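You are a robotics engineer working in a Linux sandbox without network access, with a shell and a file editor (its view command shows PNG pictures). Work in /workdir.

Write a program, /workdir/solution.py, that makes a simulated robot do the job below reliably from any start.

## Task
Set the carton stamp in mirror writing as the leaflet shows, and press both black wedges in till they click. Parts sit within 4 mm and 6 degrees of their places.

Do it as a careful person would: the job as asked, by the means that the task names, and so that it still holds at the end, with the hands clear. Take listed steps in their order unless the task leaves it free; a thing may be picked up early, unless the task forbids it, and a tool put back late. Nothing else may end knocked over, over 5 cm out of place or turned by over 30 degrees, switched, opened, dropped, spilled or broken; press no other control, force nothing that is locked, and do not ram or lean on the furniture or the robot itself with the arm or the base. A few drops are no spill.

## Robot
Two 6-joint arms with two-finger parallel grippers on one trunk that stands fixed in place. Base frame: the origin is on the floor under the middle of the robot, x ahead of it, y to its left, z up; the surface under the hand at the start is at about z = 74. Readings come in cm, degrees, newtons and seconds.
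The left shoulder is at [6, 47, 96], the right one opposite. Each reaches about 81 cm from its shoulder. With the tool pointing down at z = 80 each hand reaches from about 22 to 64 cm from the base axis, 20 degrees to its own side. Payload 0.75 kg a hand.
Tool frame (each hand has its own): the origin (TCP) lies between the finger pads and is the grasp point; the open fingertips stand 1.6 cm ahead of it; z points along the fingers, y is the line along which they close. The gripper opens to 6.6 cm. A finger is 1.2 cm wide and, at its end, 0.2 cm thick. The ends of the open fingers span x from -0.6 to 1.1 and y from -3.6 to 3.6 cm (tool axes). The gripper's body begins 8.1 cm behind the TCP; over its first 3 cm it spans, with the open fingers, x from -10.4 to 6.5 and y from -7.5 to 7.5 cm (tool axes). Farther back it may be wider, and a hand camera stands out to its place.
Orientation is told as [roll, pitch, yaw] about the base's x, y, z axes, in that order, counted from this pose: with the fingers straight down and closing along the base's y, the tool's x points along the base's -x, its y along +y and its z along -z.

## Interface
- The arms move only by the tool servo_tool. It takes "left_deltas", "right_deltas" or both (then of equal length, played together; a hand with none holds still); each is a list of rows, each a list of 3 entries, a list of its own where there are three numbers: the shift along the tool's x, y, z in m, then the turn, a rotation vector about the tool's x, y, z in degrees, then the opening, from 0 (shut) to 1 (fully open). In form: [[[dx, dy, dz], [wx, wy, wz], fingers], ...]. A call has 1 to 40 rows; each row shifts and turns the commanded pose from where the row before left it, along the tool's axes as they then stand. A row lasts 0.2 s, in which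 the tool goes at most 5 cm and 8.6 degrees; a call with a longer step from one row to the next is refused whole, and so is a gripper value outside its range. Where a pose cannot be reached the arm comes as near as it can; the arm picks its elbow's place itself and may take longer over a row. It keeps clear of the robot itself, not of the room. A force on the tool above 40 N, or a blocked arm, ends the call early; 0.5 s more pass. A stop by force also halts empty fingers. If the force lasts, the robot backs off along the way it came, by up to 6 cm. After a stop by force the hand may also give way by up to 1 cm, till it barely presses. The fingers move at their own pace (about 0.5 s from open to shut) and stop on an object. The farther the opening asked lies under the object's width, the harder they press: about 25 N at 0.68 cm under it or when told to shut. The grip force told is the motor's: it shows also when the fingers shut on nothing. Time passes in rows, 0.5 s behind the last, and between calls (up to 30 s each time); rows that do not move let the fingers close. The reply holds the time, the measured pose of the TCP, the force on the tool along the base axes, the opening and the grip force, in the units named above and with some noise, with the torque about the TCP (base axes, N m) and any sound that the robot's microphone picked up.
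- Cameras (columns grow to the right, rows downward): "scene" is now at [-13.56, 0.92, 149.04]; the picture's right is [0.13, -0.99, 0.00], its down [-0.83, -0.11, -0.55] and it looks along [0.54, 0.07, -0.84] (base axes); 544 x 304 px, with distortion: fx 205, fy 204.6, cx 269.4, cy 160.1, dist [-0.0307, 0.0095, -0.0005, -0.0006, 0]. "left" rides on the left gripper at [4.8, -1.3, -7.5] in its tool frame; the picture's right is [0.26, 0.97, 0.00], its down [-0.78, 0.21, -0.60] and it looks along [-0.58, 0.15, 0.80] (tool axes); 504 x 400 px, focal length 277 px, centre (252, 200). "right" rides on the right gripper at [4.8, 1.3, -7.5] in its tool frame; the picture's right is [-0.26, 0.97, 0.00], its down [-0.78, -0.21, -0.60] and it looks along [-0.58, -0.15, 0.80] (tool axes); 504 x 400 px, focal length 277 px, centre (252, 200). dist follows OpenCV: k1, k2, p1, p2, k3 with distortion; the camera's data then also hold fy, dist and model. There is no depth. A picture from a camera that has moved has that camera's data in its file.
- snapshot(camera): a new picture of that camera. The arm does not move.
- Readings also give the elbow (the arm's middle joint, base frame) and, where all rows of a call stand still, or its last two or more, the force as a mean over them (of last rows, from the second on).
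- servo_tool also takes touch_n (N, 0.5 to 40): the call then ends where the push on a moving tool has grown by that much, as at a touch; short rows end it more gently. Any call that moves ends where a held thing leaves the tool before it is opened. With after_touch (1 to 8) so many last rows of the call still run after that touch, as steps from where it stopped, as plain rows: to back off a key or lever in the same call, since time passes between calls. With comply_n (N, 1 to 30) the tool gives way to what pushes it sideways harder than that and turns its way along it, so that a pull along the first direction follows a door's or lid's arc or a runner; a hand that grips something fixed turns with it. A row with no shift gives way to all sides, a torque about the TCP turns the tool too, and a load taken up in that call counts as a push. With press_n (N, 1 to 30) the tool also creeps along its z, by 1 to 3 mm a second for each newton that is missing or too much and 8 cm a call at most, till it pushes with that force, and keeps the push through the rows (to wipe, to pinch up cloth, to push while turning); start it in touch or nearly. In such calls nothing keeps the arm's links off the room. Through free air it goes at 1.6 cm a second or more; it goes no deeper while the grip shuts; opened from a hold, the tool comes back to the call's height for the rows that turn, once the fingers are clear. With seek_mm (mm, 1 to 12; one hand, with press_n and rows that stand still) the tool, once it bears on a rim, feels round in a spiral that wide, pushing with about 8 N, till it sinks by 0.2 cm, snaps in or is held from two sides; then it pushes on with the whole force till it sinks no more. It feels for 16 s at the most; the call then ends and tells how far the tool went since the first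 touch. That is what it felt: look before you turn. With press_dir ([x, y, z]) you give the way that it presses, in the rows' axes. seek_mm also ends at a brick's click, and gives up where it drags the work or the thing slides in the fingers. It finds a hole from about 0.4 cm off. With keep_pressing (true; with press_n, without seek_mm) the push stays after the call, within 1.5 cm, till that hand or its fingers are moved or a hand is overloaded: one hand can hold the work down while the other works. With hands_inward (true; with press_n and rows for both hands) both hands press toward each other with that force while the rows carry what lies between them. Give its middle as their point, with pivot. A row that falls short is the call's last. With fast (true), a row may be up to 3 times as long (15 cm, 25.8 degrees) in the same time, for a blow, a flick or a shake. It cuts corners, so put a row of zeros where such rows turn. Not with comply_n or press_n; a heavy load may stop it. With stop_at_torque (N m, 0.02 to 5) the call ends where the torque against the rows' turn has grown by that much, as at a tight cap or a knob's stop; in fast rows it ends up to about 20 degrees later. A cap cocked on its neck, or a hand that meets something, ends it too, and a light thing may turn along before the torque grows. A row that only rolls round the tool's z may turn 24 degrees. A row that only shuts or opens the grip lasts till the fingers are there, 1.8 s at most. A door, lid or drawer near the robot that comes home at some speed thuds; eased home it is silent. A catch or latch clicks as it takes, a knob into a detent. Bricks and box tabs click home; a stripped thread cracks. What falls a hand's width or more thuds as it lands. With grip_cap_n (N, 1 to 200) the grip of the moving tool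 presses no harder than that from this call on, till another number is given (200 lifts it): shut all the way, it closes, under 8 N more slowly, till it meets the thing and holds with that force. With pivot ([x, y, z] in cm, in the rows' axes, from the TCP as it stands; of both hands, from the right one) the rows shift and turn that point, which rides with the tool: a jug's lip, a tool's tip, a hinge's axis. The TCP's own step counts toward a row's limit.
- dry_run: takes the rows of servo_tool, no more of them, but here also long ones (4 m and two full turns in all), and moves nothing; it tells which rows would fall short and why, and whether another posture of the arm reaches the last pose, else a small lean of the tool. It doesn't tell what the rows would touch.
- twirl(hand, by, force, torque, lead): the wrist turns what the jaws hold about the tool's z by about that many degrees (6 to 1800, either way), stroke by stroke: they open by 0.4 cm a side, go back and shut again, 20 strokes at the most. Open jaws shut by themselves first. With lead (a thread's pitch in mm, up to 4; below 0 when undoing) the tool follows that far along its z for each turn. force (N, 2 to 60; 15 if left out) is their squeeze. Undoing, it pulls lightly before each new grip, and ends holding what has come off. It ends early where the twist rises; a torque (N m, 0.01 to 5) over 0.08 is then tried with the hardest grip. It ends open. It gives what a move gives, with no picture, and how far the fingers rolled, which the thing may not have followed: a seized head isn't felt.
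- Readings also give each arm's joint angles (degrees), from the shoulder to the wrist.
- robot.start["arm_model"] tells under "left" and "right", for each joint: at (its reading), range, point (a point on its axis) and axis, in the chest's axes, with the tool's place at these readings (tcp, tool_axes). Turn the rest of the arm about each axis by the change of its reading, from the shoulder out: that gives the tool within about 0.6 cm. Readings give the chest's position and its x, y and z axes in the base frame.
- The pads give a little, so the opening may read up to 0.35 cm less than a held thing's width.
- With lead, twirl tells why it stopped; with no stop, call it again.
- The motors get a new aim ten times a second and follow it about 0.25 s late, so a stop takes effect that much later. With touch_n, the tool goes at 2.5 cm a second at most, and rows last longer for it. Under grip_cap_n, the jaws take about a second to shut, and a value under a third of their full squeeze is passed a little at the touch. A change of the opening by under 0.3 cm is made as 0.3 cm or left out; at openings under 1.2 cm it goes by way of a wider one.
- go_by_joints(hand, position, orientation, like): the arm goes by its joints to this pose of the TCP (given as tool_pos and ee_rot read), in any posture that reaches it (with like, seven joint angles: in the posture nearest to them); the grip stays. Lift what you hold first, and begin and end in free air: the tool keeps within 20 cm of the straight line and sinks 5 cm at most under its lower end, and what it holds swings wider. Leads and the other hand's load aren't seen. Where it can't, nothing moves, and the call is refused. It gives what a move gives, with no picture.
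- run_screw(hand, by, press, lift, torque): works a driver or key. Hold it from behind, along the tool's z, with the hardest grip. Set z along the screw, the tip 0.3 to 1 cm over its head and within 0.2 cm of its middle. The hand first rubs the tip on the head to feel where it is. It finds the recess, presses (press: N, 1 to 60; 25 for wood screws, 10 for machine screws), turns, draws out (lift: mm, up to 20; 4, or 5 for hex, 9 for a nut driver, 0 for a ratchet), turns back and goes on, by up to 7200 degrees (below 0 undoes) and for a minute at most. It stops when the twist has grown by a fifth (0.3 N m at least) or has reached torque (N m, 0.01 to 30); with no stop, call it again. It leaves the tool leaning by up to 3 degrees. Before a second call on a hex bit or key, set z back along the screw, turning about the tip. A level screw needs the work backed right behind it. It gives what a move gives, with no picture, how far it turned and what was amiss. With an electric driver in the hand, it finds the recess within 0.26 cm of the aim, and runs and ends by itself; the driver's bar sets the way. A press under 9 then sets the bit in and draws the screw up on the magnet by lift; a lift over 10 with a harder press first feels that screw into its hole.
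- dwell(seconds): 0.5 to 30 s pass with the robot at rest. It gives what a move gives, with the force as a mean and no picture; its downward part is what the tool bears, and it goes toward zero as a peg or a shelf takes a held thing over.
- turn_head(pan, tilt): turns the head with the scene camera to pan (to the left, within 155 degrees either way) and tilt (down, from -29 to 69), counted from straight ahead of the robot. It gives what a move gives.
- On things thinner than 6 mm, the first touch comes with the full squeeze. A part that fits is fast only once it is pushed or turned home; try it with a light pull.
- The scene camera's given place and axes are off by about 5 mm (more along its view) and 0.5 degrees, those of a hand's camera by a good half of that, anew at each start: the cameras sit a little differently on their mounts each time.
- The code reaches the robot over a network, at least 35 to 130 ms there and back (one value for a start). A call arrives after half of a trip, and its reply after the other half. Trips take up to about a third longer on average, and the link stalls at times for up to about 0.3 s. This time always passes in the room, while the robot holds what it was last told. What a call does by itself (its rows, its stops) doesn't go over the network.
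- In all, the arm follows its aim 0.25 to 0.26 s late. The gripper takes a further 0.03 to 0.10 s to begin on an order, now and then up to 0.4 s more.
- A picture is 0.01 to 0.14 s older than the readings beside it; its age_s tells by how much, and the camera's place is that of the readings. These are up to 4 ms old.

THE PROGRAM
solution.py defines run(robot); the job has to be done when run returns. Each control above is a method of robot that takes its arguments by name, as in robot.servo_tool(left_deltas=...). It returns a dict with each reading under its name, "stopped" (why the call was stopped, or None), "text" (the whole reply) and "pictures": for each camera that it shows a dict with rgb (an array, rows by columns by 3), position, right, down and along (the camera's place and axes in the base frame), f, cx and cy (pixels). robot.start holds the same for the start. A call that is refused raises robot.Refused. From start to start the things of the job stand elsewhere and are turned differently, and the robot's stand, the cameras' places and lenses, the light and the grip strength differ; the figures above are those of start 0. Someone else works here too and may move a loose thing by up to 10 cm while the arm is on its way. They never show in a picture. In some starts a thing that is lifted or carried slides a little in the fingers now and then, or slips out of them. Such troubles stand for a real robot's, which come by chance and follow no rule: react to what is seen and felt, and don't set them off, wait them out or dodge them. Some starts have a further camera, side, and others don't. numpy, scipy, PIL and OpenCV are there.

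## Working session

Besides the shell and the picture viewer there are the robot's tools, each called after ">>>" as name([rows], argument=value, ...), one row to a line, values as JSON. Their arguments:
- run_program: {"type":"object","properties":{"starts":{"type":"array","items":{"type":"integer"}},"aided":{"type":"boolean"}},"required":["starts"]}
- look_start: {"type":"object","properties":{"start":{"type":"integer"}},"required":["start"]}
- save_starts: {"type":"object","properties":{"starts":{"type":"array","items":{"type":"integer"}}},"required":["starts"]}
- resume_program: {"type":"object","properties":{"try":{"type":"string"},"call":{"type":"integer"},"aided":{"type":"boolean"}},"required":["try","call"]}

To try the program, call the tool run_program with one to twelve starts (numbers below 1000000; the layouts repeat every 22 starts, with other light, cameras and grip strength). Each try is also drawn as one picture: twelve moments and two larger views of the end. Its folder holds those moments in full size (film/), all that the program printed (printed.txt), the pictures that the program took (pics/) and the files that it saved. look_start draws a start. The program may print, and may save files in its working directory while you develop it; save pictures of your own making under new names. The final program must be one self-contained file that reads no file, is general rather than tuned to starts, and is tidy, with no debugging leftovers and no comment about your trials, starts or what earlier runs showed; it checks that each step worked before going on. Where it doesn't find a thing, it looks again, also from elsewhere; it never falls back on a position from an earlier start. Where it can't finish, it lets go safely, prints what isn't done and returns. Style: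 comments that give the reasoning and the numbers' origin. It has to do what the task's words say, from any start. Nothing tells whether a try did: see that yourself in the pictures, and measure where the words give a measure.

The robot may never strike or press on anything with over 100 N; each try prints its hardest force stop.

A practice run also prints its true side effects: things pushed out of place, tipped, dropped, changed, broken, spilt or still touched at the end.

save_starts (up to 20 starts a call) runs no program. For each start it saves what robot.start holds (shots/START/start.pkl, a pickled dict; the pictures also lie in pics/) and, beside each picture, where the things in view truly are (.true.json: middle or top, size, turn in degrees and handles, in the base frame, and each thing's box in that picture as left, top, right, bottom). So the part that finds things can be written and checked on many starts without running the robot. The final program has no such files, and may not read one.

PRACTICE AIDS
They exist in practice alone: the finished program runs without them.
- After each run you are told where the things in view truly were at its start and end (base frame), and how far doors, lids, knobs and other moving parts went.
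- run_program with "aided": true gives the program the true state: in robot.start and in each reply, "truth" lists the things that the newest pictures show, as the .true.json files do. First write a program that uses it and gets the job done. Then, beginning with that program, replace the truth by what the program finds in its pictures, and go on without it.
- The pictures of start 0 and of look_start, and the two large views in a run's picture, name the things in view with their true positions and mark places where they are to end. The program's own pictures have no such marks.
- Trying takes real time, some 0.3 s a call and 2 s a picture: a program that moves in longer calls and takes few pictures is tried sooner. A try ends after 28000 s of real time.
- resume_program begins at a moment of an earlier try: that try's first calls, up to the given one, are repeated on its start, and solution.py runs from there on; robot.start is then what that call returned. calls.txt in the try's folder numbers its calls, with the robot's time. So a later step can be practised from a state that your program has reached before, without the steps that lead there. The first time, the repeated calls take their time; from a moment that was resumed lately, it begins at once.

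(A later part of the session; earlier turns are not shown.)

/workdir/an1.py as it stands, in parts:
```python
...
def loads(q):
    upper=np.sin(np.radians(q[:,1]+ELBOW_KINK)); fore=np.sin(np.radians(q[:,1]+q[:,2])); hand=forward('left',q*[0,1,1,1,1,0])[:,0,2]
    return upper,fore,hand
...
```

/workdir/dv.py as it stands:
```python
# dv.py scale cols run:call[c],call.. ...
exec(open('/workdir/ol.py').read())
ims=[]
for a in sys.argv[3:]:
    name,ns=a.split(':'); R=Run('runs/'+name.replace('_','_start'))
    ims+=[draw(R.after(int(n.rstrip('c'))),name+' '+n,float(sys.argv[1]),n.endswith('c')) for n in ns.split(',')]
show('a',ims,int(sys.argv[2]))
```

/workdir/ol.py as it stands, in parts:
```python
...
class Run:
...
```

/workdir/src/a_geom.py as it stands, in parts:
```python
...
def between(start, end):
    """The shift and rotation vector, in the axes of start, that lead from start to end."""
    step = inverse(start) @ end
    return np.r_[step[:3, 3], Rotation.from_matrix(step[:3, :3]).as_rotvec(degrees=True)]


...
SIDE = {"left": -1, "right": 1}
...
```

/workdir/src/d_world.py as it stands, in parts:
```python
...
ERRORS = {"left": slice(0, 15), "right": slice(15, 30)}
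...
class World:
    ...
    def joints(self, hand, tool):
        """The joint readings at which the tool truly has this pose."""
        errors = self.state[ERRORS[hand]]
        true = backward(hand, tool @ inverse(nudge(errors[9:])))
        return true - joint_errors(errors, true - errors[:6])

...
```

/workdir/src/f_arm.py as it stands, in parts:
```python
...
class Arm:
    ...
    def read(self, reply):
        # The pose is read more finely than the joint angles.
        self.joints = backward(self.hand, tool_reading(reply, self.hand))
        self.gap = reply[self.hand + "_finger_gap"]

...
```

```bash
cd /workdir; for s in 38 40 41 31 36 35 16; do python lg.py 023_start$s | cut -c1-120; grep -c "heard: snap" runs/023_start$s/log.txt; done
```

```text
023_start38 loads 2222222222222222
6 ORIENT [-1.7 -0.2] <survey >
165 FORGET S [ 44.74 -18.51 75.25] <pick wedge>
205 FORGET G [ 66.85 -14.39 75.24] <pick G>
2
023_start40 loads 2222222222222222
6 ORIENT [1.29 1.59] <survey >
98 FORGET G [ 38.16 -16.85 75.25] <pick G>
183 lower 4 [ 0.03 -0.19 -0. ] <load E>
290 lower 4 [-0. -0.13 0.08] <load L>
337 lower 4 [-0.06 -0.13 0.08] <load S>
2
023_start41 loads 3222222222222222
6 ORIENT [-0.59 0.64] <survey >
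35 lower 4 [ 0.02 -0.09 0.33] <load F>
150 FORGET E [ 63.14 -35.29 75.25] <pick E>
306 lower 4 [-0.07 -0.03 0.07] <load L>
408 lower 4 [-0.09 -0.09 0.04] <load goblet>
2
023_start31 loads 2222222322222222
123 lower 5 [ 0.08 -0.01 -0.04] <load G>
190 lower 5 [0.16 0.01 0.06] <load E>
315 lower 4 [0.06 0.08 0.11] <load L>
421 FORGET goblet [51.02 1. 76.55] <inspect goblet>
2
023_start36 loads 2222222222222223
6 ORIENT [0.98 0.49] <survey >
226 lower 4 [-0.1 -0.15 0.13] <load arrow>
357 lower 4 [-0.1 -0.15 -0.02] <load S>
2
023_start35 loads 2222222222222222
6 ORIENT [0.28 3.97] <survey > +21
6 off A[-2.3 -0.2 0.1] wedge[-1.8 -0.5 0. ] <survey >
8 FORGET A [ 32.77 -15.42 75.25] <survey >
8 FORGET wedge [ 44.12 -16.8 75.1 ] <survey >
10 FORGET F [50.9 24.32 75.25] <survey >
10 off E[ 5.1 55.1 0. ] <survey > +19 +38
25 off E[ 5. 54. 0.] 2.5s <survey >
32 FORGET E [ 44.65 -27.4 75.25] <survey >
43 REREAD E F [51.05 24.91 75.25] <inspect >
2
023_start16 loads 4222222222222222
3 off arrow[ 2.6 -1.6 0. ] wedge[ 4. -3.4 0. ] <survey >
6 ORIENT [-2.6 1.76] <survey >
6 FORGET arrow [45.73 4.88 75.25] <survey >
6 off arrow[ 0.8 -2.4 0. ] E[ 0.9 -2.2 0. ] S[ 0.4 -2.5 0. ] A[ 0.3 -2.6 0. ] 3.2s <survey >
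8 off S[ 0.3 -2.1 0. ] A[ 0. -2.3 0. ] G[ 0.5 -2.7 0. ] A[-0.1 -2.2 0.1] wedge[ 0.3 -2.5 -0. ] <survey >
10 FORGET wedge [ 44.57 -13.6 75.1 ] <survey > +23 +27 +30
10 off R[ 1.9 -2.1 0. ] L[ 2. -0.9 0.1] <survey > +16
12 off R[ 1.8 -1.8 0. ] L[ 1.8 -0.8 0. ] F[ 2.7 -1.2 0.1] G[ 2.2 -1.5 0.1] <survey >
14 off G[ 0. -2.4 0. ] wedge[-0.2 -2. -0. ] goblet[-0.4 -2.6 0.1] <survey >
19 FORGET R [55.02 19.08 75.25] <survey >
19 FORGET F [46.86 41.66 75.25] <survey > +21
19 FORGET L [65.47 19.12 75.25] <survey > +21 +25
19 off L[-1.9 1.5 0.1] S[-1.2 1.9 0. ] F[-1.3 2.8 0. ] 1.6s <survey >
21 FORGET S [62.73 40.01 75.25] <survey > +27 +30
21 off S[-1.6 1.8 0. ] 4.3s <survey >
23 FORGET A [ 49.48 -33.6 75.25] <survey > +27 +30
25 FORGET G [47.77 28.3 75.25] <survey > +27
25 FORGET I [67.76 25.45 75.25] <survey >
25 off I[ 0.6 4.9 -0.1] L[0.7 4.6 0. ] R[0.8 3.9 0.1] G[0.1 3.5 0.1] 12.6s <survey >
27 off G[0.8 3.4 0. ] A[ 0.2 -3.1 0. ] A[1.2 3.3 0.1] S[1.3 3.1 0.1] wedge[ 0.9 3.4 -0. ] wedge[1.4 3.2 0. ] 3 <survey >
27 RESCUE S [ 46.5 -15.2 75.3] sure 0.0 <survey >
30 off S[ 0.6 -2. 0. ] <survey >
32 off A[ 0.2 -2.2 0. ] S[ 0.3 -2. 0. ] wedge[ 0.3 -2.7 -0. ] <survey >
35 FORGET G [45.73 33.28 75.25] <pick F>
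40 ORIENT [-0.04 5.03] <load F>
40 FORGET G [ 67.92 -10.85 75.25] <load F>
54 ORIENT [0.25 1.14] <block_home F> +56 +60
54 FORGET wedge [ 62.88 -17.1 75.1 ] <block_home F>
58 FORGET I [70.05 28.98 75.14] <block_home F>
58 FORGET L [64.28 25.98 75.25] <block_home F>
58 FORGET R [53.86 24.93 75.25] <block_home F>
66 FORGET S [62.25 39.88 75.25] <block_home F>
86 FORGET A [ 50.63 -25.33 75.25] <pick A>
98 ORIENT [0.51 0.64] <pick A>
136 lower 4 [ 0.01 -0.11 0.04] <load G>
210 FORGET S [ 45.01 -18.61 75.25] <pick wedge>
2
```

```bash
cd /workdir; python lg.py 023_start16 0 62 | cut -c1-2500; cat > an19.py <<'EOF'
exec(open('/workdir/ol.py').read())
R=Run('runs/'+sys.argv[1]); ns=sorted(R.looks)
for n in ns[:int(sys.argv[2])]+ns[-1:]:
    a=pickle.loads(R.looks[n]['after']); W=a.world
    print(n,a.hand[0],'q',a.joints.round(),'chase',W.state[30:],'err',W.state[ERRORS[a.hand]][:9].round(1),len(a.mounts),between(a.told_mount,a.mount)[:3])
print({h:W.state[ERRORS[h]][:9].round(1) for h in SIDE})
EOF
python an19.py 023_start16 19; python dv.py 0.9 4 023_16:3,6,8,10,12,19,25,40
```

```text
0 SURVEY / 3 look l ar R we | arrow[ 2.6 -1.6 0. ] wedge[ 4. -3.4 0. ] / 6 ORIENT [-2.6 1.76] / 6 FORGET arrow [45.73 4.88 75.25] / 6 look r ar E S A | arrow[ 0.8 -2.4 0. ] E[ 0.9 -2.2 0. ] S[ 0.4 -2.5 0. ] A[ 0.3 -2.6 0. ] 3.2s / 8 look r S A G A we | S[ 0.3 -2.1 0. ] A[ 0. -2.3 0. ] G[ 0.5 -2.7 0. ] A[-0.1 -2.2 0.1] wedge[ 0.3 -2.5 -0. ] / 10 FORGET wedge [ 44.57 -13.6 75.1 ] / 10 look r R ar E L we | R[ 1.9 -2.1 0. ] L[ 2. -0.9 0.1] / 12 look r R L F G | R[ 1.8 -1.8 0. ] L[ 1.8 -0.8 0. ] F[ 2.7 -1.2 0.1] G[ 2.2 -1.5 0.1] / 14 look r G we go | G[ 0. -2.4 0. ] wedge[-0.2 -2. -0. ] goblet[-0.4 -2.6 0.1] / 16 look r R ar E L | R[ 1.9 -1.9 0. ] L[ 1.9 -2.3 0.1] / 19 FORGET R [55.02 19.08 75.25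] / 19 FORGET F [46.86 41.66 75.25] / 19 FORGET L [65.47 19.12 75.25] / 19 look l I L S F | L[-1.9 1.5 0.1] S[-1.2 1.9 0. ] F[-1.3 2.8 0. ] 1.6s / 21 FORGET L [30.01 23.64 75.25] / 21 FORGET S [62.73 40.01 75.25] / 21 FORGET F [42.95 45.71 75.25] / 21 look l S F L | S[-1.6 1.8 0. ] 4.3s / 23 FORGET A [ 49.48 -33.6 75.25] / 23 FORGET wedge [ 41.23 -11.73 75.1 ] / 23 look l / 25 FORGET G [47.77 28.3 75.25] / 25 FORGET I [67.76 25.45 75.25] / 25 FORGET L [61.67 22.87 75.25] / 25 look l I L R G | I[ 0.6 4.9 -0.1] L[0.7 4.6 0. ] R[0.8 3.9 0.1] G[0.1 3.5 0.1] 12.6s / 27 FORGET S [ 45.5 -20.43 75.25] / 27 FORGET A [ 50.64 -26.96 75.25] / 27 FORGET G [ 67.12 -16.56 75.25] / 27 FORGET wedge [ 61.83 -22.54 75.1 ] / 27 look l G A A S we we | G[0.8 3.4 0. ] A[ 0.2 -3.1 0. ] A[1.2 3.3 0.1] S[1.3 3.1 0.1] wedge[ 0.9 3.4 -0. ] wedge[1.4 3.2 0. ] 3.6s / 27 RESCUE S [ 46.5 -15.2 75.3] sure 0.0 / 30 FORGET A [ 51.83 -21.37 75.25] / 30 FORGET S [ 46.51 -15.17 75.33] / 30 FORGET wedge [41.98 -6.99 75.1 ] / 30 look r S | S[ 0.6 -2. 0. ] / 32 look r ar E A S we we | A[ 0.2 -2.2 0. ] S[ 0.3 -2. 0. ] wedge[ 0.3 -2.7 -0. ] / 32 PICK F [42.8 44.5 75.3] left w2.4 sk0 cost 0.7 q[ 18. 42. 96. -22. 71. -22.] goal None / 35 FORGET G [45.73 33.28 75.25] / 35 look l F / 35 TAKE F [44.1 43.9 75.3] left w2.4 sk0 cost 0.7 q[ 18. 44. 91. -20. 75. -24.] goal None / 37 grip 2.3 / 38 LOAD 0 / 40 ORIENT [-0.04 5.03] / 40 FORGET G [ 67.92 -10.85 75.25] / 40 look l F / 42 look l F / 44 look l F / 47 lower 3 [ 0.14 -0.05 0.06] / 48 look l F / 50 BLOCK_HOME 0 / 54 ORIENT [0.25 1.14] / 54 FORGET wedge [ 62.88 -17.1 75.1 ] / 54 look l F go S we we G / 56 ORIENT [-0.73 0.91] / 56 look l F ar go A we we G / 58 FORGET I [70.05 28.98 75.14] / 58 FORGET L [64.28 25.98 75.25] / 58 FORGET R [53.86 24.93 75.25] / 58 look l 
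3 l q [ 28.  20.  93.  55.  37. 103.] chase [57.51 -2.76  4.57] err [ 0.2  0.4  0.3  1.6 -3.7 -5.4  0.3  0.1 -0.6] 1 [-0.06 -0.26  0.53]
6 r q [20. 29. 93. 66. 33. 90.] chase [54.77 -2.58 -1.16] err [-3.1 -0.   0.3 -0.8  2.7  4.  -0.   0.1  0.4] 1 [ 0.07  0.06 -0.04]
8 r q [  15.    8.  100.  -13.   54. -142.] chase [54.92 -2.31 -1.62] err [-2.5 -0.4  0.4 -0.5  1.5  4.4  0.2  0.2  0.7] 2 [ 0.07  0.06 -0.04]
10 r q [ 55.  36.  60.  24.  54. 131.] chase [55.02 -2.1  -1.96] err [-2.3 -0.4  0.3 -0.4  1.7  4.8  0.3  0.3  0.2] 2 [ 0.07  0.06 -0.04]
12 r q [  78.   52.   38.  -36.   51. -135.] chase [55.04 -1.96 -2.41] err [-2.1 -0.4  0.5 -0.2  1.5  5.   0.1  0.4  0. ] 3 [ 0.07  0.06 -0.04]
14 r q [ -6.  24.  81.  28.  47. 124.] chase [55.09 -1.92 -2.28] err [-2.1 -0.4  0.4 -0.2  1.7  4.8  0.2  0.4 -0. ] 4 [ 0.07  0.06 -0.04]
16 r q [  60.   48.   45.  -38.   48. -131.] chase [55.09 -1.93 -2.23] err [-2.2 -0.4  0.3 -0.2  1.7  4.8  0.3  0.4  0. ] 5 [ 0.07  0.06 -0.04]
19 l q [ -6.  24.  81.  24.  47. 143.] chase [55.09 -1.93 -2.26] err [-2.  -0.2  0.2 -0.3  2.5 -9.5 -0.1  0.1  0.4] 2 [-0.06 -0.26  0.53]
21 l q [   8.  -15.  126.  -15.   51. -125.] chase [55.12 -1.99 -2.19] err [-1.5 -0.8 -0.4 -2.5  1.4 -6.9  0.6  0.1  1.3] 3 [-0.06 -0.26  0.53]
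23 l q [ 62.  53.  37.  37.  51. 138.] chase [55.12 -1.99 -2.19] err [-1.5 -0.8 -0.4 -2.5  1.4 -6.9  0.6  0.1  1.3] 3 [-0.06 -0.26  0.53]
25 l q [ 31.  15. 102. -56.  34. -91.] chase [55.08 -1.96 -2.06] err [-1.4 -0.6 -0.5 -3.   1.5 -6.   0.4 -0.   1. ] 4 [-0.06 -0.26  0.53]
27 l q [  66.   53.   37.  -32.   52. -125.] chase [55.31 -2.19 -1.94] err [-1.1 -0.5 -0.9 -2.4  1.4 -6.5  0.9  0.1  0.7] 5 [-0.06 -0.26  0.53]
30 r q [ 37.  32.  96.  11.  36. 155.] chase [55.29 -2.18 -2.11] err [-2.5 -0.4  0.4 -0.1  1.6  4.6  0.3  0.3  0.2] 5 [ 0.07  0.06 -0.04]
32 r q [ 12.   6. 131.  87.  31.  56.] chase [55.3  -2.14 -2.2 ] err [-2.5 -0.6  0.5 -0.2  1.5  4.6  0.5  0.3  0.2] 5 [ 0.07  0.06 -0.04]
35 l q [ 19.  38.  94. -21.  77. -24.] chase [55.29 -2.12 -2.15] err [-1.  -0.6 -1.  -2.6  0.9 -6.3  0.9  0.3  1.4] 5 [-0.06 -0.26  0.53]
40 l q [  47.   60.   48.  -29.   49. -115.] chase [54.47 -0.99 -0.72] err [ 0.3 -2.   0.5 -2.9 -2.  -4.9  1.2  1.3  1.1] 5 [-0.06 -0.26  0.53]
42 l q [  47.   58.   52.  -33.   52. -111.] chase [54.55 -1.13 -0.78] err [ 0.2 -1.8  0.5 -2.9 -1.8 -5.   1.   1.1  0.9] 5 [-0.06 -0.26  0.53]
44 l q [  47.   59.   50.  -31.   52. -112.] chase [54.55 -1.12 -0.8 ] err [ 0.2 -1.8  0.5 -3.  -1.7 -5.   1.1  1.1  0.8] 5 [-0.06 -0.26  0.53]
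48 l q [  47.   62.   50.  -32.   49. -110.] chase [54.55 -1.11 -0.8 ] err [ 0.2 -1.8  0.5 -3.1 -1.7 -4.9  1.1  1.   0.7] 5 [-0.06 -0.26  0.53]
427 l q [19. 33. 95. 81. 31. 81.] chase [53.98  0.02 -0.42] err [ 1.6 -0.4  0.2 -5.2 -0.2 -2.5  1.3 -0.7 -0.1] 5 [-0.06 -0.26  0.53]
{'left': array([ 1.6, -0.4,  0.2, -5.2, -0.2, -2.5,  1.3, -0.7, -0.1]), 'right': array([-0.3,  0.4, -0.2, -0.1,  1.6,  4.8, -0.3,  0. ,  0.4])}
```

View /workdir/v/a.png

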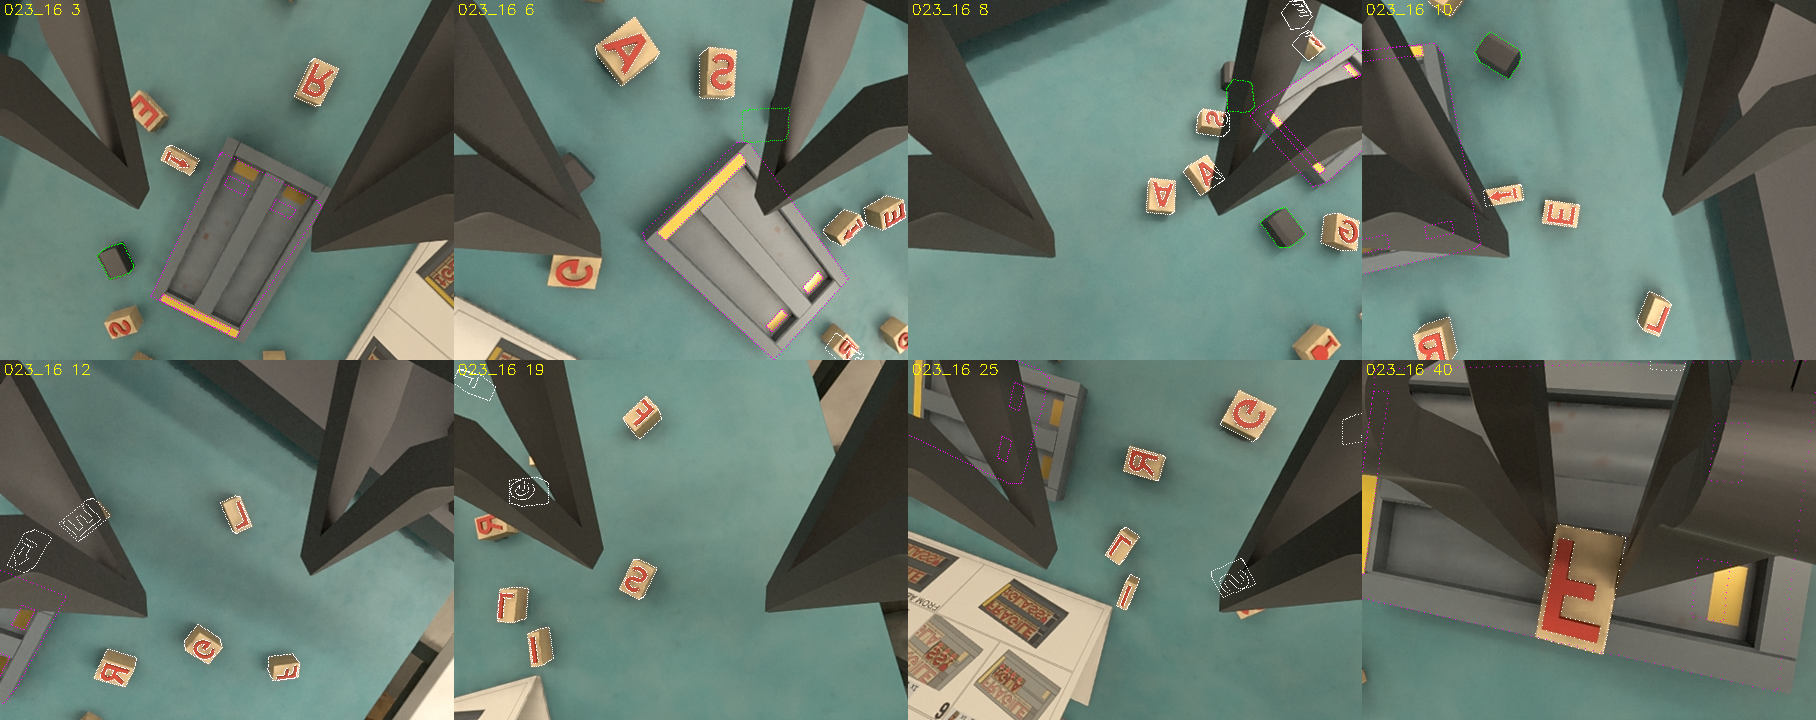

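```bash
cd /workdir && ls && wc -l src/*.py && cat src/d_world.py
```

```text
an1.py
an10.py
an11.py
an12.py
an13.py
an14.py
an15.py
an16.py
an17.py
an18.py
an19.py
an2.py
an3.py
an4.py
an5.py
an6.py
an7.py
an8.py
an9.py
build.py
dev.py
dev_tail.py
dv.py
e1.py
ed1.py
ed10.py
ed11.py
ed12.py
ed13.py
ed2.py
ed3.py
ed4.py
ed5.py
ed6.py
ed7.py
ed8.py
ed9.py
exp1.py
exp2.py
exp3.py
fake.py
fit0.py
fl.py
glyphs.pkl
hy.py
ih.py
l4.pkl
ld.py
lg.py
lib0.py
mont.py
o1.txt
o2.txt
ol.py
pics
runs
shots
solution.py
src
src_022
start0
sub.py
t1.py
t2.py
t3.py
t4.py
t5.py
t6.py
t7.py
t8.py
t9.py
up.py
v
vt.py
x1.py
x2.py
x_drop.py
x_rake.py
   127 src/a_geom.py
   220 src/b_things.py
   316 src/c_view.py
   453 src/d_world.py
   338 src/e_plan.py
   218 src/f_arm.py
   491 src/g_job.py
  2163 total
# ---------------------------------------------------------------------------------------------
# What the robot knows. The hands truly lie up to 1 cm and 6 degrees from where they are read,
# so each picture also corrects a model of its arm: a Kalman filter whose state holds the errors
# of both arms and the pose of the chase, which serves as their common landmark.
# ---------------------------------------------------------------------------------------------
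# An arm's errors and their likely sizes: an offset for each joint, sag of shoulder, elbow and
# wrist under their load, and a rest (shift and turn of the tool) that holds only nearby.
# Together they make up the millimetres and 2 to 6 degrees that the robot's description names.
ERROR_SIZE = np.array([0.7, 0.7, 1, 2, 2, 3] + [0.7, 0.7, 1] + [0.12] * 3 + [0.35] * 3)
ERRORS = {"left": slice(0, 15), "right": slice(15, 30)}
CHASE_STATE = slice(30, 33)  # x, y, heading

# How far a thing may lie from where it is expected, as shifts and turns.
ON_TABLE = np.array([1, 1, 0, 0, 0, 8])
ANYHOW = np.array([0.6, 0.6, 0.4, 12, 12, 12])
CHASE_SLACK = np.array([1.2, 1.2, 0, 0, 0, 3])
IN_CHASE = np.array([0.1, 0.6, 0, 0, 0, 1])
IN_HAND = np.array([0.4, 0.08, 0.4, 1.5, 7, 1.5])  # the jaws fix y and two of the turns


def joint_errors(errors, joints):
    """By how much the true joint angles exceed their readings; sag goes with the links' levers."""
    upper = np.sin(np.radians(joints[..., 1] + ELBOW_KINK))
    fore = np.sin(np.radians(joints[..., 1] + joints[..., 2]))
    hand = forward("left", joints * [0, 1, 1, 1, 1, 0])[..., X, Z]
    load = np.stack([0 * upper, 0.5 * upper + 0.35 * fore + 0.15 * hand, 0.7 * fore + 0.3 * hand,
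                     0 * upper, hand, 0 * upper], -1)
    return errors[:6] + load * [0, errors[6], errors[7], 0, errors[8], 0]


def reading_distance(view, block):
    """From how far a block's sign would show as small as it does in this slanting view."""
    away = view.eye - block.place
    distance, height = np.linalg.norm(away), away @ block.pose[:3, Z]
    return distance**2 / height if height > 0.45 * distance else np.inf


class World:
    def __init__(self):
        self.state = np.zeros(33)
        # Matched by its colours alone, the chase is first known to about 3 cm and 9 degrees.
        self.covariance = np.diag(np.r_[ERROR_SIZE, ERROR_SIZE, 3, 3, 9]**2)
        self.last_joints = {}
        self.chase = None
        self.loose = []  # parts that still have to be set
        self.rows = [[], []]  # parts that stand in the channels, from right to left
        self.held = None
        self.lost = []  # parts that have gone, as they were last seen
        self.strays = set()  # the kinds of the parts that have ever gone

    def things(self):
        things = [self.chase, self.held] + self.rows[0] + self.rows[1] + self.loose
        return [thing for thing in things if thing is not None]

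    def tool(self, hand, joints, state=None):
        """Where the tool truly is when the joints read these angles."""
        errors = (self.state if state is None else state)[ERRORS[hand]]
        return forward(hand, joints + joint_errors(errors, joints)) @ nudge(errors[9:])

    def joints(self, hand, tool):
        """The joint readings at which the tool truly has this pose."""
        errors = self.state[ERRORS[hand]]
        true = backward(hand, tool @ inverse(nudge(errors[9:])))
        return true - joint_errors(errors, true - errors[:6])

    def arm_moved(self, hand, joints):
        """The local part of an arm's error fades as the arm leaves the place of its last look."""
        travel = np.abs(joints - self.last_joints.get(hand, joints)).sum()
        self.last_joints[hand] = joints
        rest, keep = np.arange(33)[ERRORS[hand]][9:], 0.95 * np.exp(-travel / 60)
        fade = np.ones(33)
        fade[rest] = keep
        self.state *= fade
        self.covariance *= np.outer(fade, fade)
        self.covariance[rest, rest] += (1 - keep**2) * ERROR_SIZE[9:]**2

    def place_chase(self, x, y, angle):
        self.state[CHASE_STATE] = x, y, angle
        self.chase.pose = shift(x, y, TABLE_TOP + CHASE_TOP) @ turn(Z, angle)

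    def fit(self, view, hand, joints, mount, free, reaches):
        """Fits the arm's errors, the chase and the free things to the edges in the view.

        free lists (thing, slack, axes, held); a held thing rides with the camera.
        """
        start, size = self.state.copy(), len(self.state)
        anchors = [inverse(view.camera) @ thing.pose if held else thing.pose
                   for thing, _, _, held in free]
        prior = np.zeros((size + 6 * len(free) + 1,) * 2)
        prior[:size, :size] = np.linalg.inv(self.covariance)
        # The last unknown is how far blur makes all edges seem to lie outward, in pixels.
        slacks = np.concatenate([slack for _, slack, _, _ in free] + [[0.3]])
        prior[size:, size:] = np.diag(1 / np.maximum(slacks, 0.01)**2)
        camera = self.tool(hand, joints) @ mount
        camera_slopes = np.array([between(camera, self.tool(hand, joints, start + step) @ mount)
                                  for step in 0.01 * np.eye(size)]).T / 0.01
        # The fit begins with the likeliest errors that put the camera where the view has it.
        change, gain = np.zeros(len(prior)), self.covariance @ camera_slopes.T
        change[:size] = gain @ np.linalg.solve(camera_slopes @ gain, between(camera, view.camera))
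        fitted = [thing for thing, _, _, _ in free] + [self.chase] * (self.chase is not None)
        present = self.things()
        for reach in reaches:
            edges = [measure(view, thing, [other for other in present if other is not thing], reach)
                     for thing in fitted]
            for _ in range(3):
                information, pull = prior.copy(), -prior @ change
                for k, (thing, (local, normals, seen)) in enumerate(zip(fitted, edges)):
                    points = carry(thing.pose, local)
                    miss = np.sum((seen - view.pixels(points)) * normals, 1) - change[-1]
                    slopes, rows = view.slopes(points, normals), np.zeros((len(miss), len(prior)))
                    rows[:, -1] = 1
                    axes, held = free[k][2:] if k < len(free) else (np.eye(3), False)
                    own = twist_slopes(slopes, points, thing.place, axes)
                    if k < len(free):
                        rows[:, size + 6 * k:size + 6 * k + 6] = own
                    if not held:
                        rows[:, :size] = -twist_slopes(slopes, points, view.eye,
                                                       view.camera[:3, :3]) @ camera_slopes
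                    if thing is self.chase:
                        rows[:, CHASE_STATE] = own[:, [0, 1, 5]]
                    # Edges count as good to 1 px, as neighbours err alike; strays count less.
                    weight = 1 / (1 + (4 * miss / reach)**2)
                    information += rows.T @ (weight[:, None] * rows)
                    pull += rows.T @ (weight * miss)
                change += np.linalg.solve(information, pull)
                self.state = start + change[:size]
                view.camera = self.tool(hand, joints) @ mount
                if self.chase is not None:
                    self.place_chase(*self.state[CHASE_STATE])
                for k, ((thing, _, axes, held), anchor) in enumerate(zip(free, anchors)):
                    thing.pose = displaced(view.camera @ anchor if held else anchor,
                                           change[size + 6 * k:size + 6 * k + 6], axes)[0]
        self.covariance = np.linalg.inv(information)[:size, :size]

    def patch(self, view, thing, margin, count=700):
        corners = thing.shape.corners + margin * np.sign(thing.shape.corners)
        others = [other for other in self.things() if other is not thing]
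        return Patch(view, carry(thing.pose, corners), others, count)

    def find_chase(self, view):
        """Looks for the chase anywhere near the middle of the table, about square to the robot."""
        shape = SHAPES["chase"]
        x, y, angle = grid(np.arange(40, 67, 2.0), np.arange(-18, 19, 2.0), [-20, -10, 0, 10, 20])
        area = box((33, -30, TABLE_TOP), (72, 30, TABLE_TOP))
        patch = Patch(view, area, [], 2500)
        patch.seen[~in_area(view.on_level(patch.pixels, TABLE_TOP))] = HIDDEN
        pose, _ = patch.search(shape, shift(x, y, TABLE_TOP + CHASE_TOP) @ turn(Z, angle),
                               ON_TABLE / 2)
        shown, match = patch.judge(shape, pose)
        if shown > 0.7 and match > 0.7:
            self.chase = Thing("chase", pose)
            self.place_chase(*pose[:2, 3], heading(pose))

    def orient(self, view):
        """Moves the view's camera if the chase plainly shows elsewhere than expected."""
        chase = self.chase
        patch = self.patch(view, chase, 2.5, 1500)
        pose, gain = patch.search(chase.shape, chase.pose[None], CHASE_SLACK, rounds=5)
        # A gain of 6 % of its area is a shift of about 0.5 cm, beyond the reach of its edges' fit.
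        area = patch.render(chase.shape, pose[None])[1].sum()
        if area > 200 and gain - patch.gain(chase.shape, chase.pose[None])[0] > 0.06 * area:
            view.camera = chase.pose @ inverse(pose) @ view.camera

    def over_chase(self, point, margin):
        if self.chase is None:
            return False
        local = carry(inverse(self.chase.pose), point[None])[0]
        return bool(np.all(np.abs(local[:2]) < self.chase.shape.size[:2] / 2 + margin))

    def resting(self, kind, eye):
        """A function that slides poses of a part along the line of sight till it is borne."""
        ground, points = Heights(self, self.loose), SHAPES[kind].edges[0][::2]
        # Rims count only from 0.4 cm inside their edges, as the poses are no better than that.
        ground.exact = cv2.erode(ground.exact, np.ones((5, 5)))

        def rest(poses):
            sight = poses[:, :3, 3] - eye
            for way in (sight, sight, np.array([[0, 0, 1]])):
                fall = ground.clearance(poses, points, grown=False)[:, None]
                poses = shift(*(-fall * way / way[:, Z:]).T) @ poses
            return poses

        return rest

    def in_chase(self, part):
        return inverse(self.chase.pose) @ part.pose

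    def left_face(self, part):
        """Where along its channel a part ends, in the chase's y."""
        return self.in_chase(part)[Y, 3] + part.shape.size[X] / 2

    def stands_in(self, part, row):
        """Whether a part stands in this channel as it should, within 0.35 cm and 6 degrees."""
        local = self.in_chase(part)
        facing = abs(local[X, Y]) if part.kind in EITHER_WAY_ROUND else local[X, Y]
        off = local[[X, Z], 3] - [ROW_X[row], CHASE_FLOOR + part.shape.size[Z] / 2]
        return min(facing, local[Z, Z]) > 0.994 and np.all(np.abs(off) < 0.35)

    def below_rim(self, part):
        """Whether both ends of a part are well down in a channel, so that it will fall level."""
        heights = carry(self.in_chase(part), part.shape.corners)[:, Z]
        return all(heights[part.shape.corners[:, Y] * end > 0].min() < CHASE_TOP - 0.4
                   for end in (-1, 1))

    def settle(self, part, row, y):
        """Stands a part square in a channel, which leaves it free only along y."""
        half = 180 * (self.in_chase(part)[X, Y] < 0)
        part.pose = (self.chase.pose @ shift(ROW_X[row], y, CHASE_FLOOR + part.shape.size[Z] / 2)
                     @ turn(Z, half - 90))

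    def slack(self, part):
        """In which ways a part is free: seated, level on the table (within 2 degrees), or not."""
        if part in self.rows[0] + self.rows[1]:
            return IN_CHASE
        level = np.abs(part.pose[Z, :3]).max() > 0.9995
        low = carry(part.pose, part.shape.corners)[:, Z].min() < TABLE_TOP + RELIEF + 0.1
        return ON_TABLE if level and low else ANYHOW

    def track_held(self, view, axes):
        """Finds the held part in the jaws. Returns its slack, which is small unless it has slid."""
        part = self.held
        if (view.eye - part.place)[Z] < 0.5 * np.linalg.norm(view.eye - part.place):
            return None  # seen against the room, it cannot be measured
        # With its ends hidden by the fingers, a plain wedge does not show how far away it is.
        slack = IN_HAND * ([1, 1, 0.1, 1, 0.6, 1] if part.kind == "wedge" else 1)
        for spread in (1, 2.5):
            patch = self.patch(view, part, 0.8 * spread, 2000)
            pose, gain = patch.search(part.shape, part.pose[None], slack * spread / 1.5, axes, 6)
            shown, match = patch.judge(part.shape, pose)
            if shown > 0.2 and match > 0.75:
                area = patch.render(part.shape, pose[None])[1].sum()
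                if gain - patch.gain(part.shape, part.pose[None])[0] < 0.05 * area:
                    return slack / 5
                part.pose = pose
                return slack
        return None

    def forget(self, part):
        for parts in (self.loose, *self.rows):
            if part in parts:
                parts.remove(part)
        if part is self.held:
            self.held = None
        self.lost.append(part)
        self.strays.add(part.kind)

    def track(self, view):
        """Finds the known parts again, and forgets loose ones that are plainly not there.

        A part that is there matches in some 90 % of its pixels, as only its blurred rim is lost.
        """
        found = []
        for part in self.rows[0] + self.rows[1] + self.loose:
            distance = np.linalg.norm(part.place - view.eye)
            corners = view.pixels(carry(part.pose, part.shape.corners))
            if distance > FAR or np.mean(view.colour_at(corners) != HIDDEN) < 0.25:
                continue
            patch = self.patch(view, part, 1.0)
            pose, _ = patch.search(part.shape, part.pose[None], self.slack(part) / 2)
            shown, match = patch.judge(part.shape, pose)
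            if shown > 0.45 and match > 0.7:
                part.pose = pose
                found.append(part)
                if part in self.loose and shown > 0.88:
                    self.read_again(view, patch, part, distance)
            elif part in self.loose:
                shown, match = patch.judge(part.shape, part.pose)
                if shown > 0.6 and match < 0.65:
                    self.forget(part)
        return found

    def read_again(self, view, patch, part, distance):
        """A nearer look may correct which block this is, or which way a wedge lies."""
        if part.kind == "wedge":
            self.weigh_wedge(view, part)
        elif part.pose[Z, Z] > 0.9:
            # A better view has the last word, and so has any near one that is not much worse.
            if reading_distance(view, part) < np.clip(NEAR, *part.read_from * np.array([0.8, 1.3])):
                self.read_sign(view, patch, part)
        elif distance < NEAR:
            pixels = patch.pixels[patch.render(part.shape, part.pose[None])[1][0]]
            again = self.recognise(view, pixels, list(BLOCKS), part)
            if again is not None:
                part.kind, part.pose, part.read_from = again.kind, again.pose, again.read_from

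    def read_sign(self, view, patch, part):
        """Tries every kind of block in an upright block's place, in each quarter turn."""
        poses = part.pose @ turn(Z, [0, 90, 180, 270])
        # Off the table, a wider block farther away looks alike; but only a stray can lie there.
        kinds = BLOCKS if self.slack(part) is ON_TABLE else {part.kind, *self.strays} - {"wedge"}
        rivals = sorted(kinds, key=lambda kind: -patch.gain(SHAPES[kind], poses).max())[:5]
        trials = {kind: patch.search(SHAPES[kind], poses, self.slack(part) / 4) for kind in rivals}
        part.kind = max(trials, key=lambda kind: trials[kind][1])
        part.pose = trials[part.kind][0]
        part.read_from = reading_distance(view, part)

    def weigh_wedge(self, view, part):
        """Only its chamfers tell a wedge's foot, so each way it may lie is fitted to the edges."""
        if self.slack(part) is not ON_TABLE:
            return
        others = [other for other in self.things() if other is not part]
        patch, trials = self.patch(view, part, 1.0), []
        angles = np.arange(0, 180, 7.5)
        for way in resting_ways("wedge")[[0, 1, 3, 5]]:
            poses = shift(*part.place[:2], TABLE_TOP) @ turn(Z, angles) @ way
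            gains = patch.gain(part.shape, poses)
            best = np.argmax(gains)
            second = np.argmax(np.where(np.abs(np.sin(np.radians(angles - angles[best]))) > 0.5,
                                        gains, -np.inf))
            halves = (0,) if abs(way[Z, Z]) > 0.5 else (0, 180)
            for k, half in itertools.product((best, second), halves):
                trial = Thing("wedge", displaced(poses[k], [0, 0, 0, 0, 0, half], np.eye(3))[0])
                trials.append((misfit(view, trial, others), trial.pose))

        def alike(one, other):
            return one[:3, Z] @ other[:3, Z] > 0.9 and abs(one[:3, Y] @ other[:3, Y]) > 0.9

        least, pose = min(trials, key=lambda trial: trial[0])
        runner_up = min(miss for miss, other in trials if not alike(pose, other))
        lead = (runner_up - least) / (least + 0.1)
        if alike(pose, part.pose):
            part.pose, part.lead = pose, part.lead + lead
        else:
            if lead > part.lead:
                part.pose = pose
            part.lead = abs(part.lead - lead)

    def strange_blobs(self, view, colours):
        """Pixel lists of the patches of these colours that no known thing accounts for."""
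        mask = np.isin(view.colours, colours).astype(np.uint8)
        for thing in self.things():
            if thing is not self.chase:
                view.fill(mask, carry(thing.pose, thing.shape.corners), 0, 2)
        mask = cv2.morphologyEx(mask, cv2.MORPH_OPEN, np.ones((5, 5), np.uint8))
        count, index = cv2.connectedComponents(mask)
        for label in range(1, count):
            pixels = np.argwhere(index == label)[:, ::-1].astype(float)
            place = view.on_level(pixels.mean(0)[None], TABLE_TOP + 1.1)[0]
            area = len(pixels) * ((place - view.eye) @ view.camera[:3, Z] / view.focal)**2
            cut_off = np.mean(view.colour_at(pixels[::5] + bar(-3, 3, -3, 3)[:, None]) == HIDDEN)
            # A part covers 3.5 to 25 cm^2. One that a finger or the border cuts off has to wait.
            if (in_area(place) and np.linalg.norm(place - view.eye) < FAR and 2.5 < area < 50
                    and cut_off < 0.02):
                yield pixels

    def guesses(self, view, patch, middle, kinds, fallen):
        """Ever bolder lists of (kind, pose, gain), for a blob with its middle at this pixel.

        Parts rest as they were laid out. Only a fallen one may lie on another face, or askew.
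        """
        rest = {kind: self.resting(kind, view.eye) for kind in kinds}
        for candidates, faces in ((kinds, [int(kinds == ["wedge"])]), (fallen, range(6))):
            starts = []
            for kind, face in itertools.product(candidates, faces):
                way = resting_ways(kind)[face]
                x, y, _ = view.on_level(middle, TABLE_TOP + way[Z, 3] - 0.1)[0]
                poses = shift(x, y, TABLE_TOP) @ turn(Z, np.arange(0, 360, 10)) @ way
                # Where the chase is, nothing can lie on the table.
                poses = poses[rest[kind](poses)[:, Z, 3] < poses[:, Z, 3] + 0.5]
                gains = patch.gain(SHAPES[kind], poses)
                starts += [(gains[k], kind, poses[k]) for k in np.argsort(-gains)[:2]]
            starts.sort(key=lambda start: -start[0])
            yield [(kind, *patch.search(SHAPES[kind], pose[None], ON_TABLE / 4, rounds=5))
                   for _, kind, pose in starts[:5 + len(faces)]]
        poses = np.tile(shift(*view.on_level(middle, TABLE_TOP + 3)[0]), (1500, 1, 1))
        poses[:, :3, :3] = Rotation.random(len(poses), patch.random).as_matrix()
        rested = {kind: rest[kind](poses) for kind in fallen}
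        yield [(kind, *patch.search(SHAPES[kind], pose[None], ANYHOW, rounds=9, rest=rest[kind]))
               for kind, poses in rested.items()
               for pose in poses[np.argsort(-patch.gain(SHAPES[kind], poses))[:12]]]

    def recognise(self, view, pixels, kinds, instead=None):
        """The part that explains a blob, if one of these kinds does."""
        middle = pixels.mean(0)[None]
        place = view.on_level(middle, TABLE_TOP + 1.1)[0]
        on_chase = self.over_chase(view.on_level(middle, TABLE_TOP + 3)[0], 1.5)
        patch = Patch(view, place + box((-2.9, -2.9, -1.2), (2.9, 2.9, 2.5 + 2 * on_chase)),
                      [thing for thing in self.things() if thing is not instead], 1100)
        fallen = [kind for kind in kinds if (kind in self.strays and self.count(kind) < 0)
                  or (instead is not None and kind == instead.kind)]
        trials = []
        if instead is not None:
            # Many poses of a plain box look alike, so the known one is given a small lead.
            gain = patch.gain(instead.shape, instead.pose[None])[0]
            trials.append((instead.kind, instead.pose, 1.02 * gain))
        for guesses in self.guesses(view, patch, middle, kinds, fallen):
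            trials += guesses
            if not guesses:
                continue
            part = Thing(*max(trials, key=lambda trial: trial[2])[:2])
            if part.kind != "wedge" and part.pose[Z, Z] > 0.9:
                self.read_sign(view, patch, part)
            shown, match = patch.judge(part.shape, part.pose)
            depth, _ = part.shape.cast(part.pose[None], view.eye, view.rays(pixels[::3]))
            if shown > 0.7 and match > 0.78 and np.isfinite(depth).mean() > 0.85:
                part.read_from = reading_distance(view, part)
                return part
        return None

    def count(self, kind):
        """How many more parts of this kind are known than the leaflet asks for."""
        return (sum(thing.kind == kind for thing in self.things())
                - (ORDER[0] + ORDER[1]).count(kind))

    def all_known(self):
        return len(self.things()) > len(ORDER[0] + ORDER[1])

    def discover(self, view):
        """Adds the parts that the view shows for the first time, as long as any is missing."""
        found = []
        for colours, kinds in (((WOOD, RED), list(BLOCKS)), ((BLACK,), ["wedge"])):
            if all(self.count(kind) >= 0 for kind in kinds):
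                continue
            for pixels in self.strange_blobs(view, colours):
                part = self.recognise(view, pixels, kinds)
                if part is not None:
                    self.loose.append(part)
                    found.append(part)
                    # If it has only been misjudged, it needs no new looks from the same sides.
                    for old in self.lost:
                        if np.linalg.norm(old.place - part.place) < 2:
                            part.sights = old.sights
                    if part.kind == "wedge":
                        self.weigh_wedge(view, part)
        return found

    def take_in(self, view, hand, joints, mount):
        """Updates everything from one picture. Returns the parts that were seen in it."""
        if self.chase is None:
            self.find_chase(view)
        if self.chase is not None:
            # The chase alone first sets the camera right; its edges count in the fit below.
            covariance, camera = self.covariance, view.camera
            self.orient(view)
            self.fit(view, hand, joints, mount, [], (12, 6))
            self.covariance = covariance
            if self.held is not None:
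                self.held.pose = view.camera @ inverse(camera) @ self.held.pose
            view.tell_chase(self.chase)
        # The tool's axes, turned about y till z runs along the camera's sight to the fingertips.
        axes = (view.camera @ inverse(mount) @ turn(Y, -26))[:3, :3]
        slack = None if self.held is None else self.track_held(view, axes)
        free = [] if slack is None else [(self.held, slack, axes, True)]
        parts = self.track(view) + self.discover(view)
        free += [(part, 2 * self.slack(part), np.eye(3), False) for part in parts]
        self.fit(view, hand, joints, mount, free, (6, 3, 2))
        for part in parts:
            if self.slack(part) is ANYHOW:
                part.pose = self.resting(part.kind, view.eye)(part.pose[None])[0]
        for row, seated in enumerate(self.rows):
            for part in seated:
                self.settle(part, row, self.in_chase(part)[Y, 3])
        return [part for part, _, _, _ in free]
```

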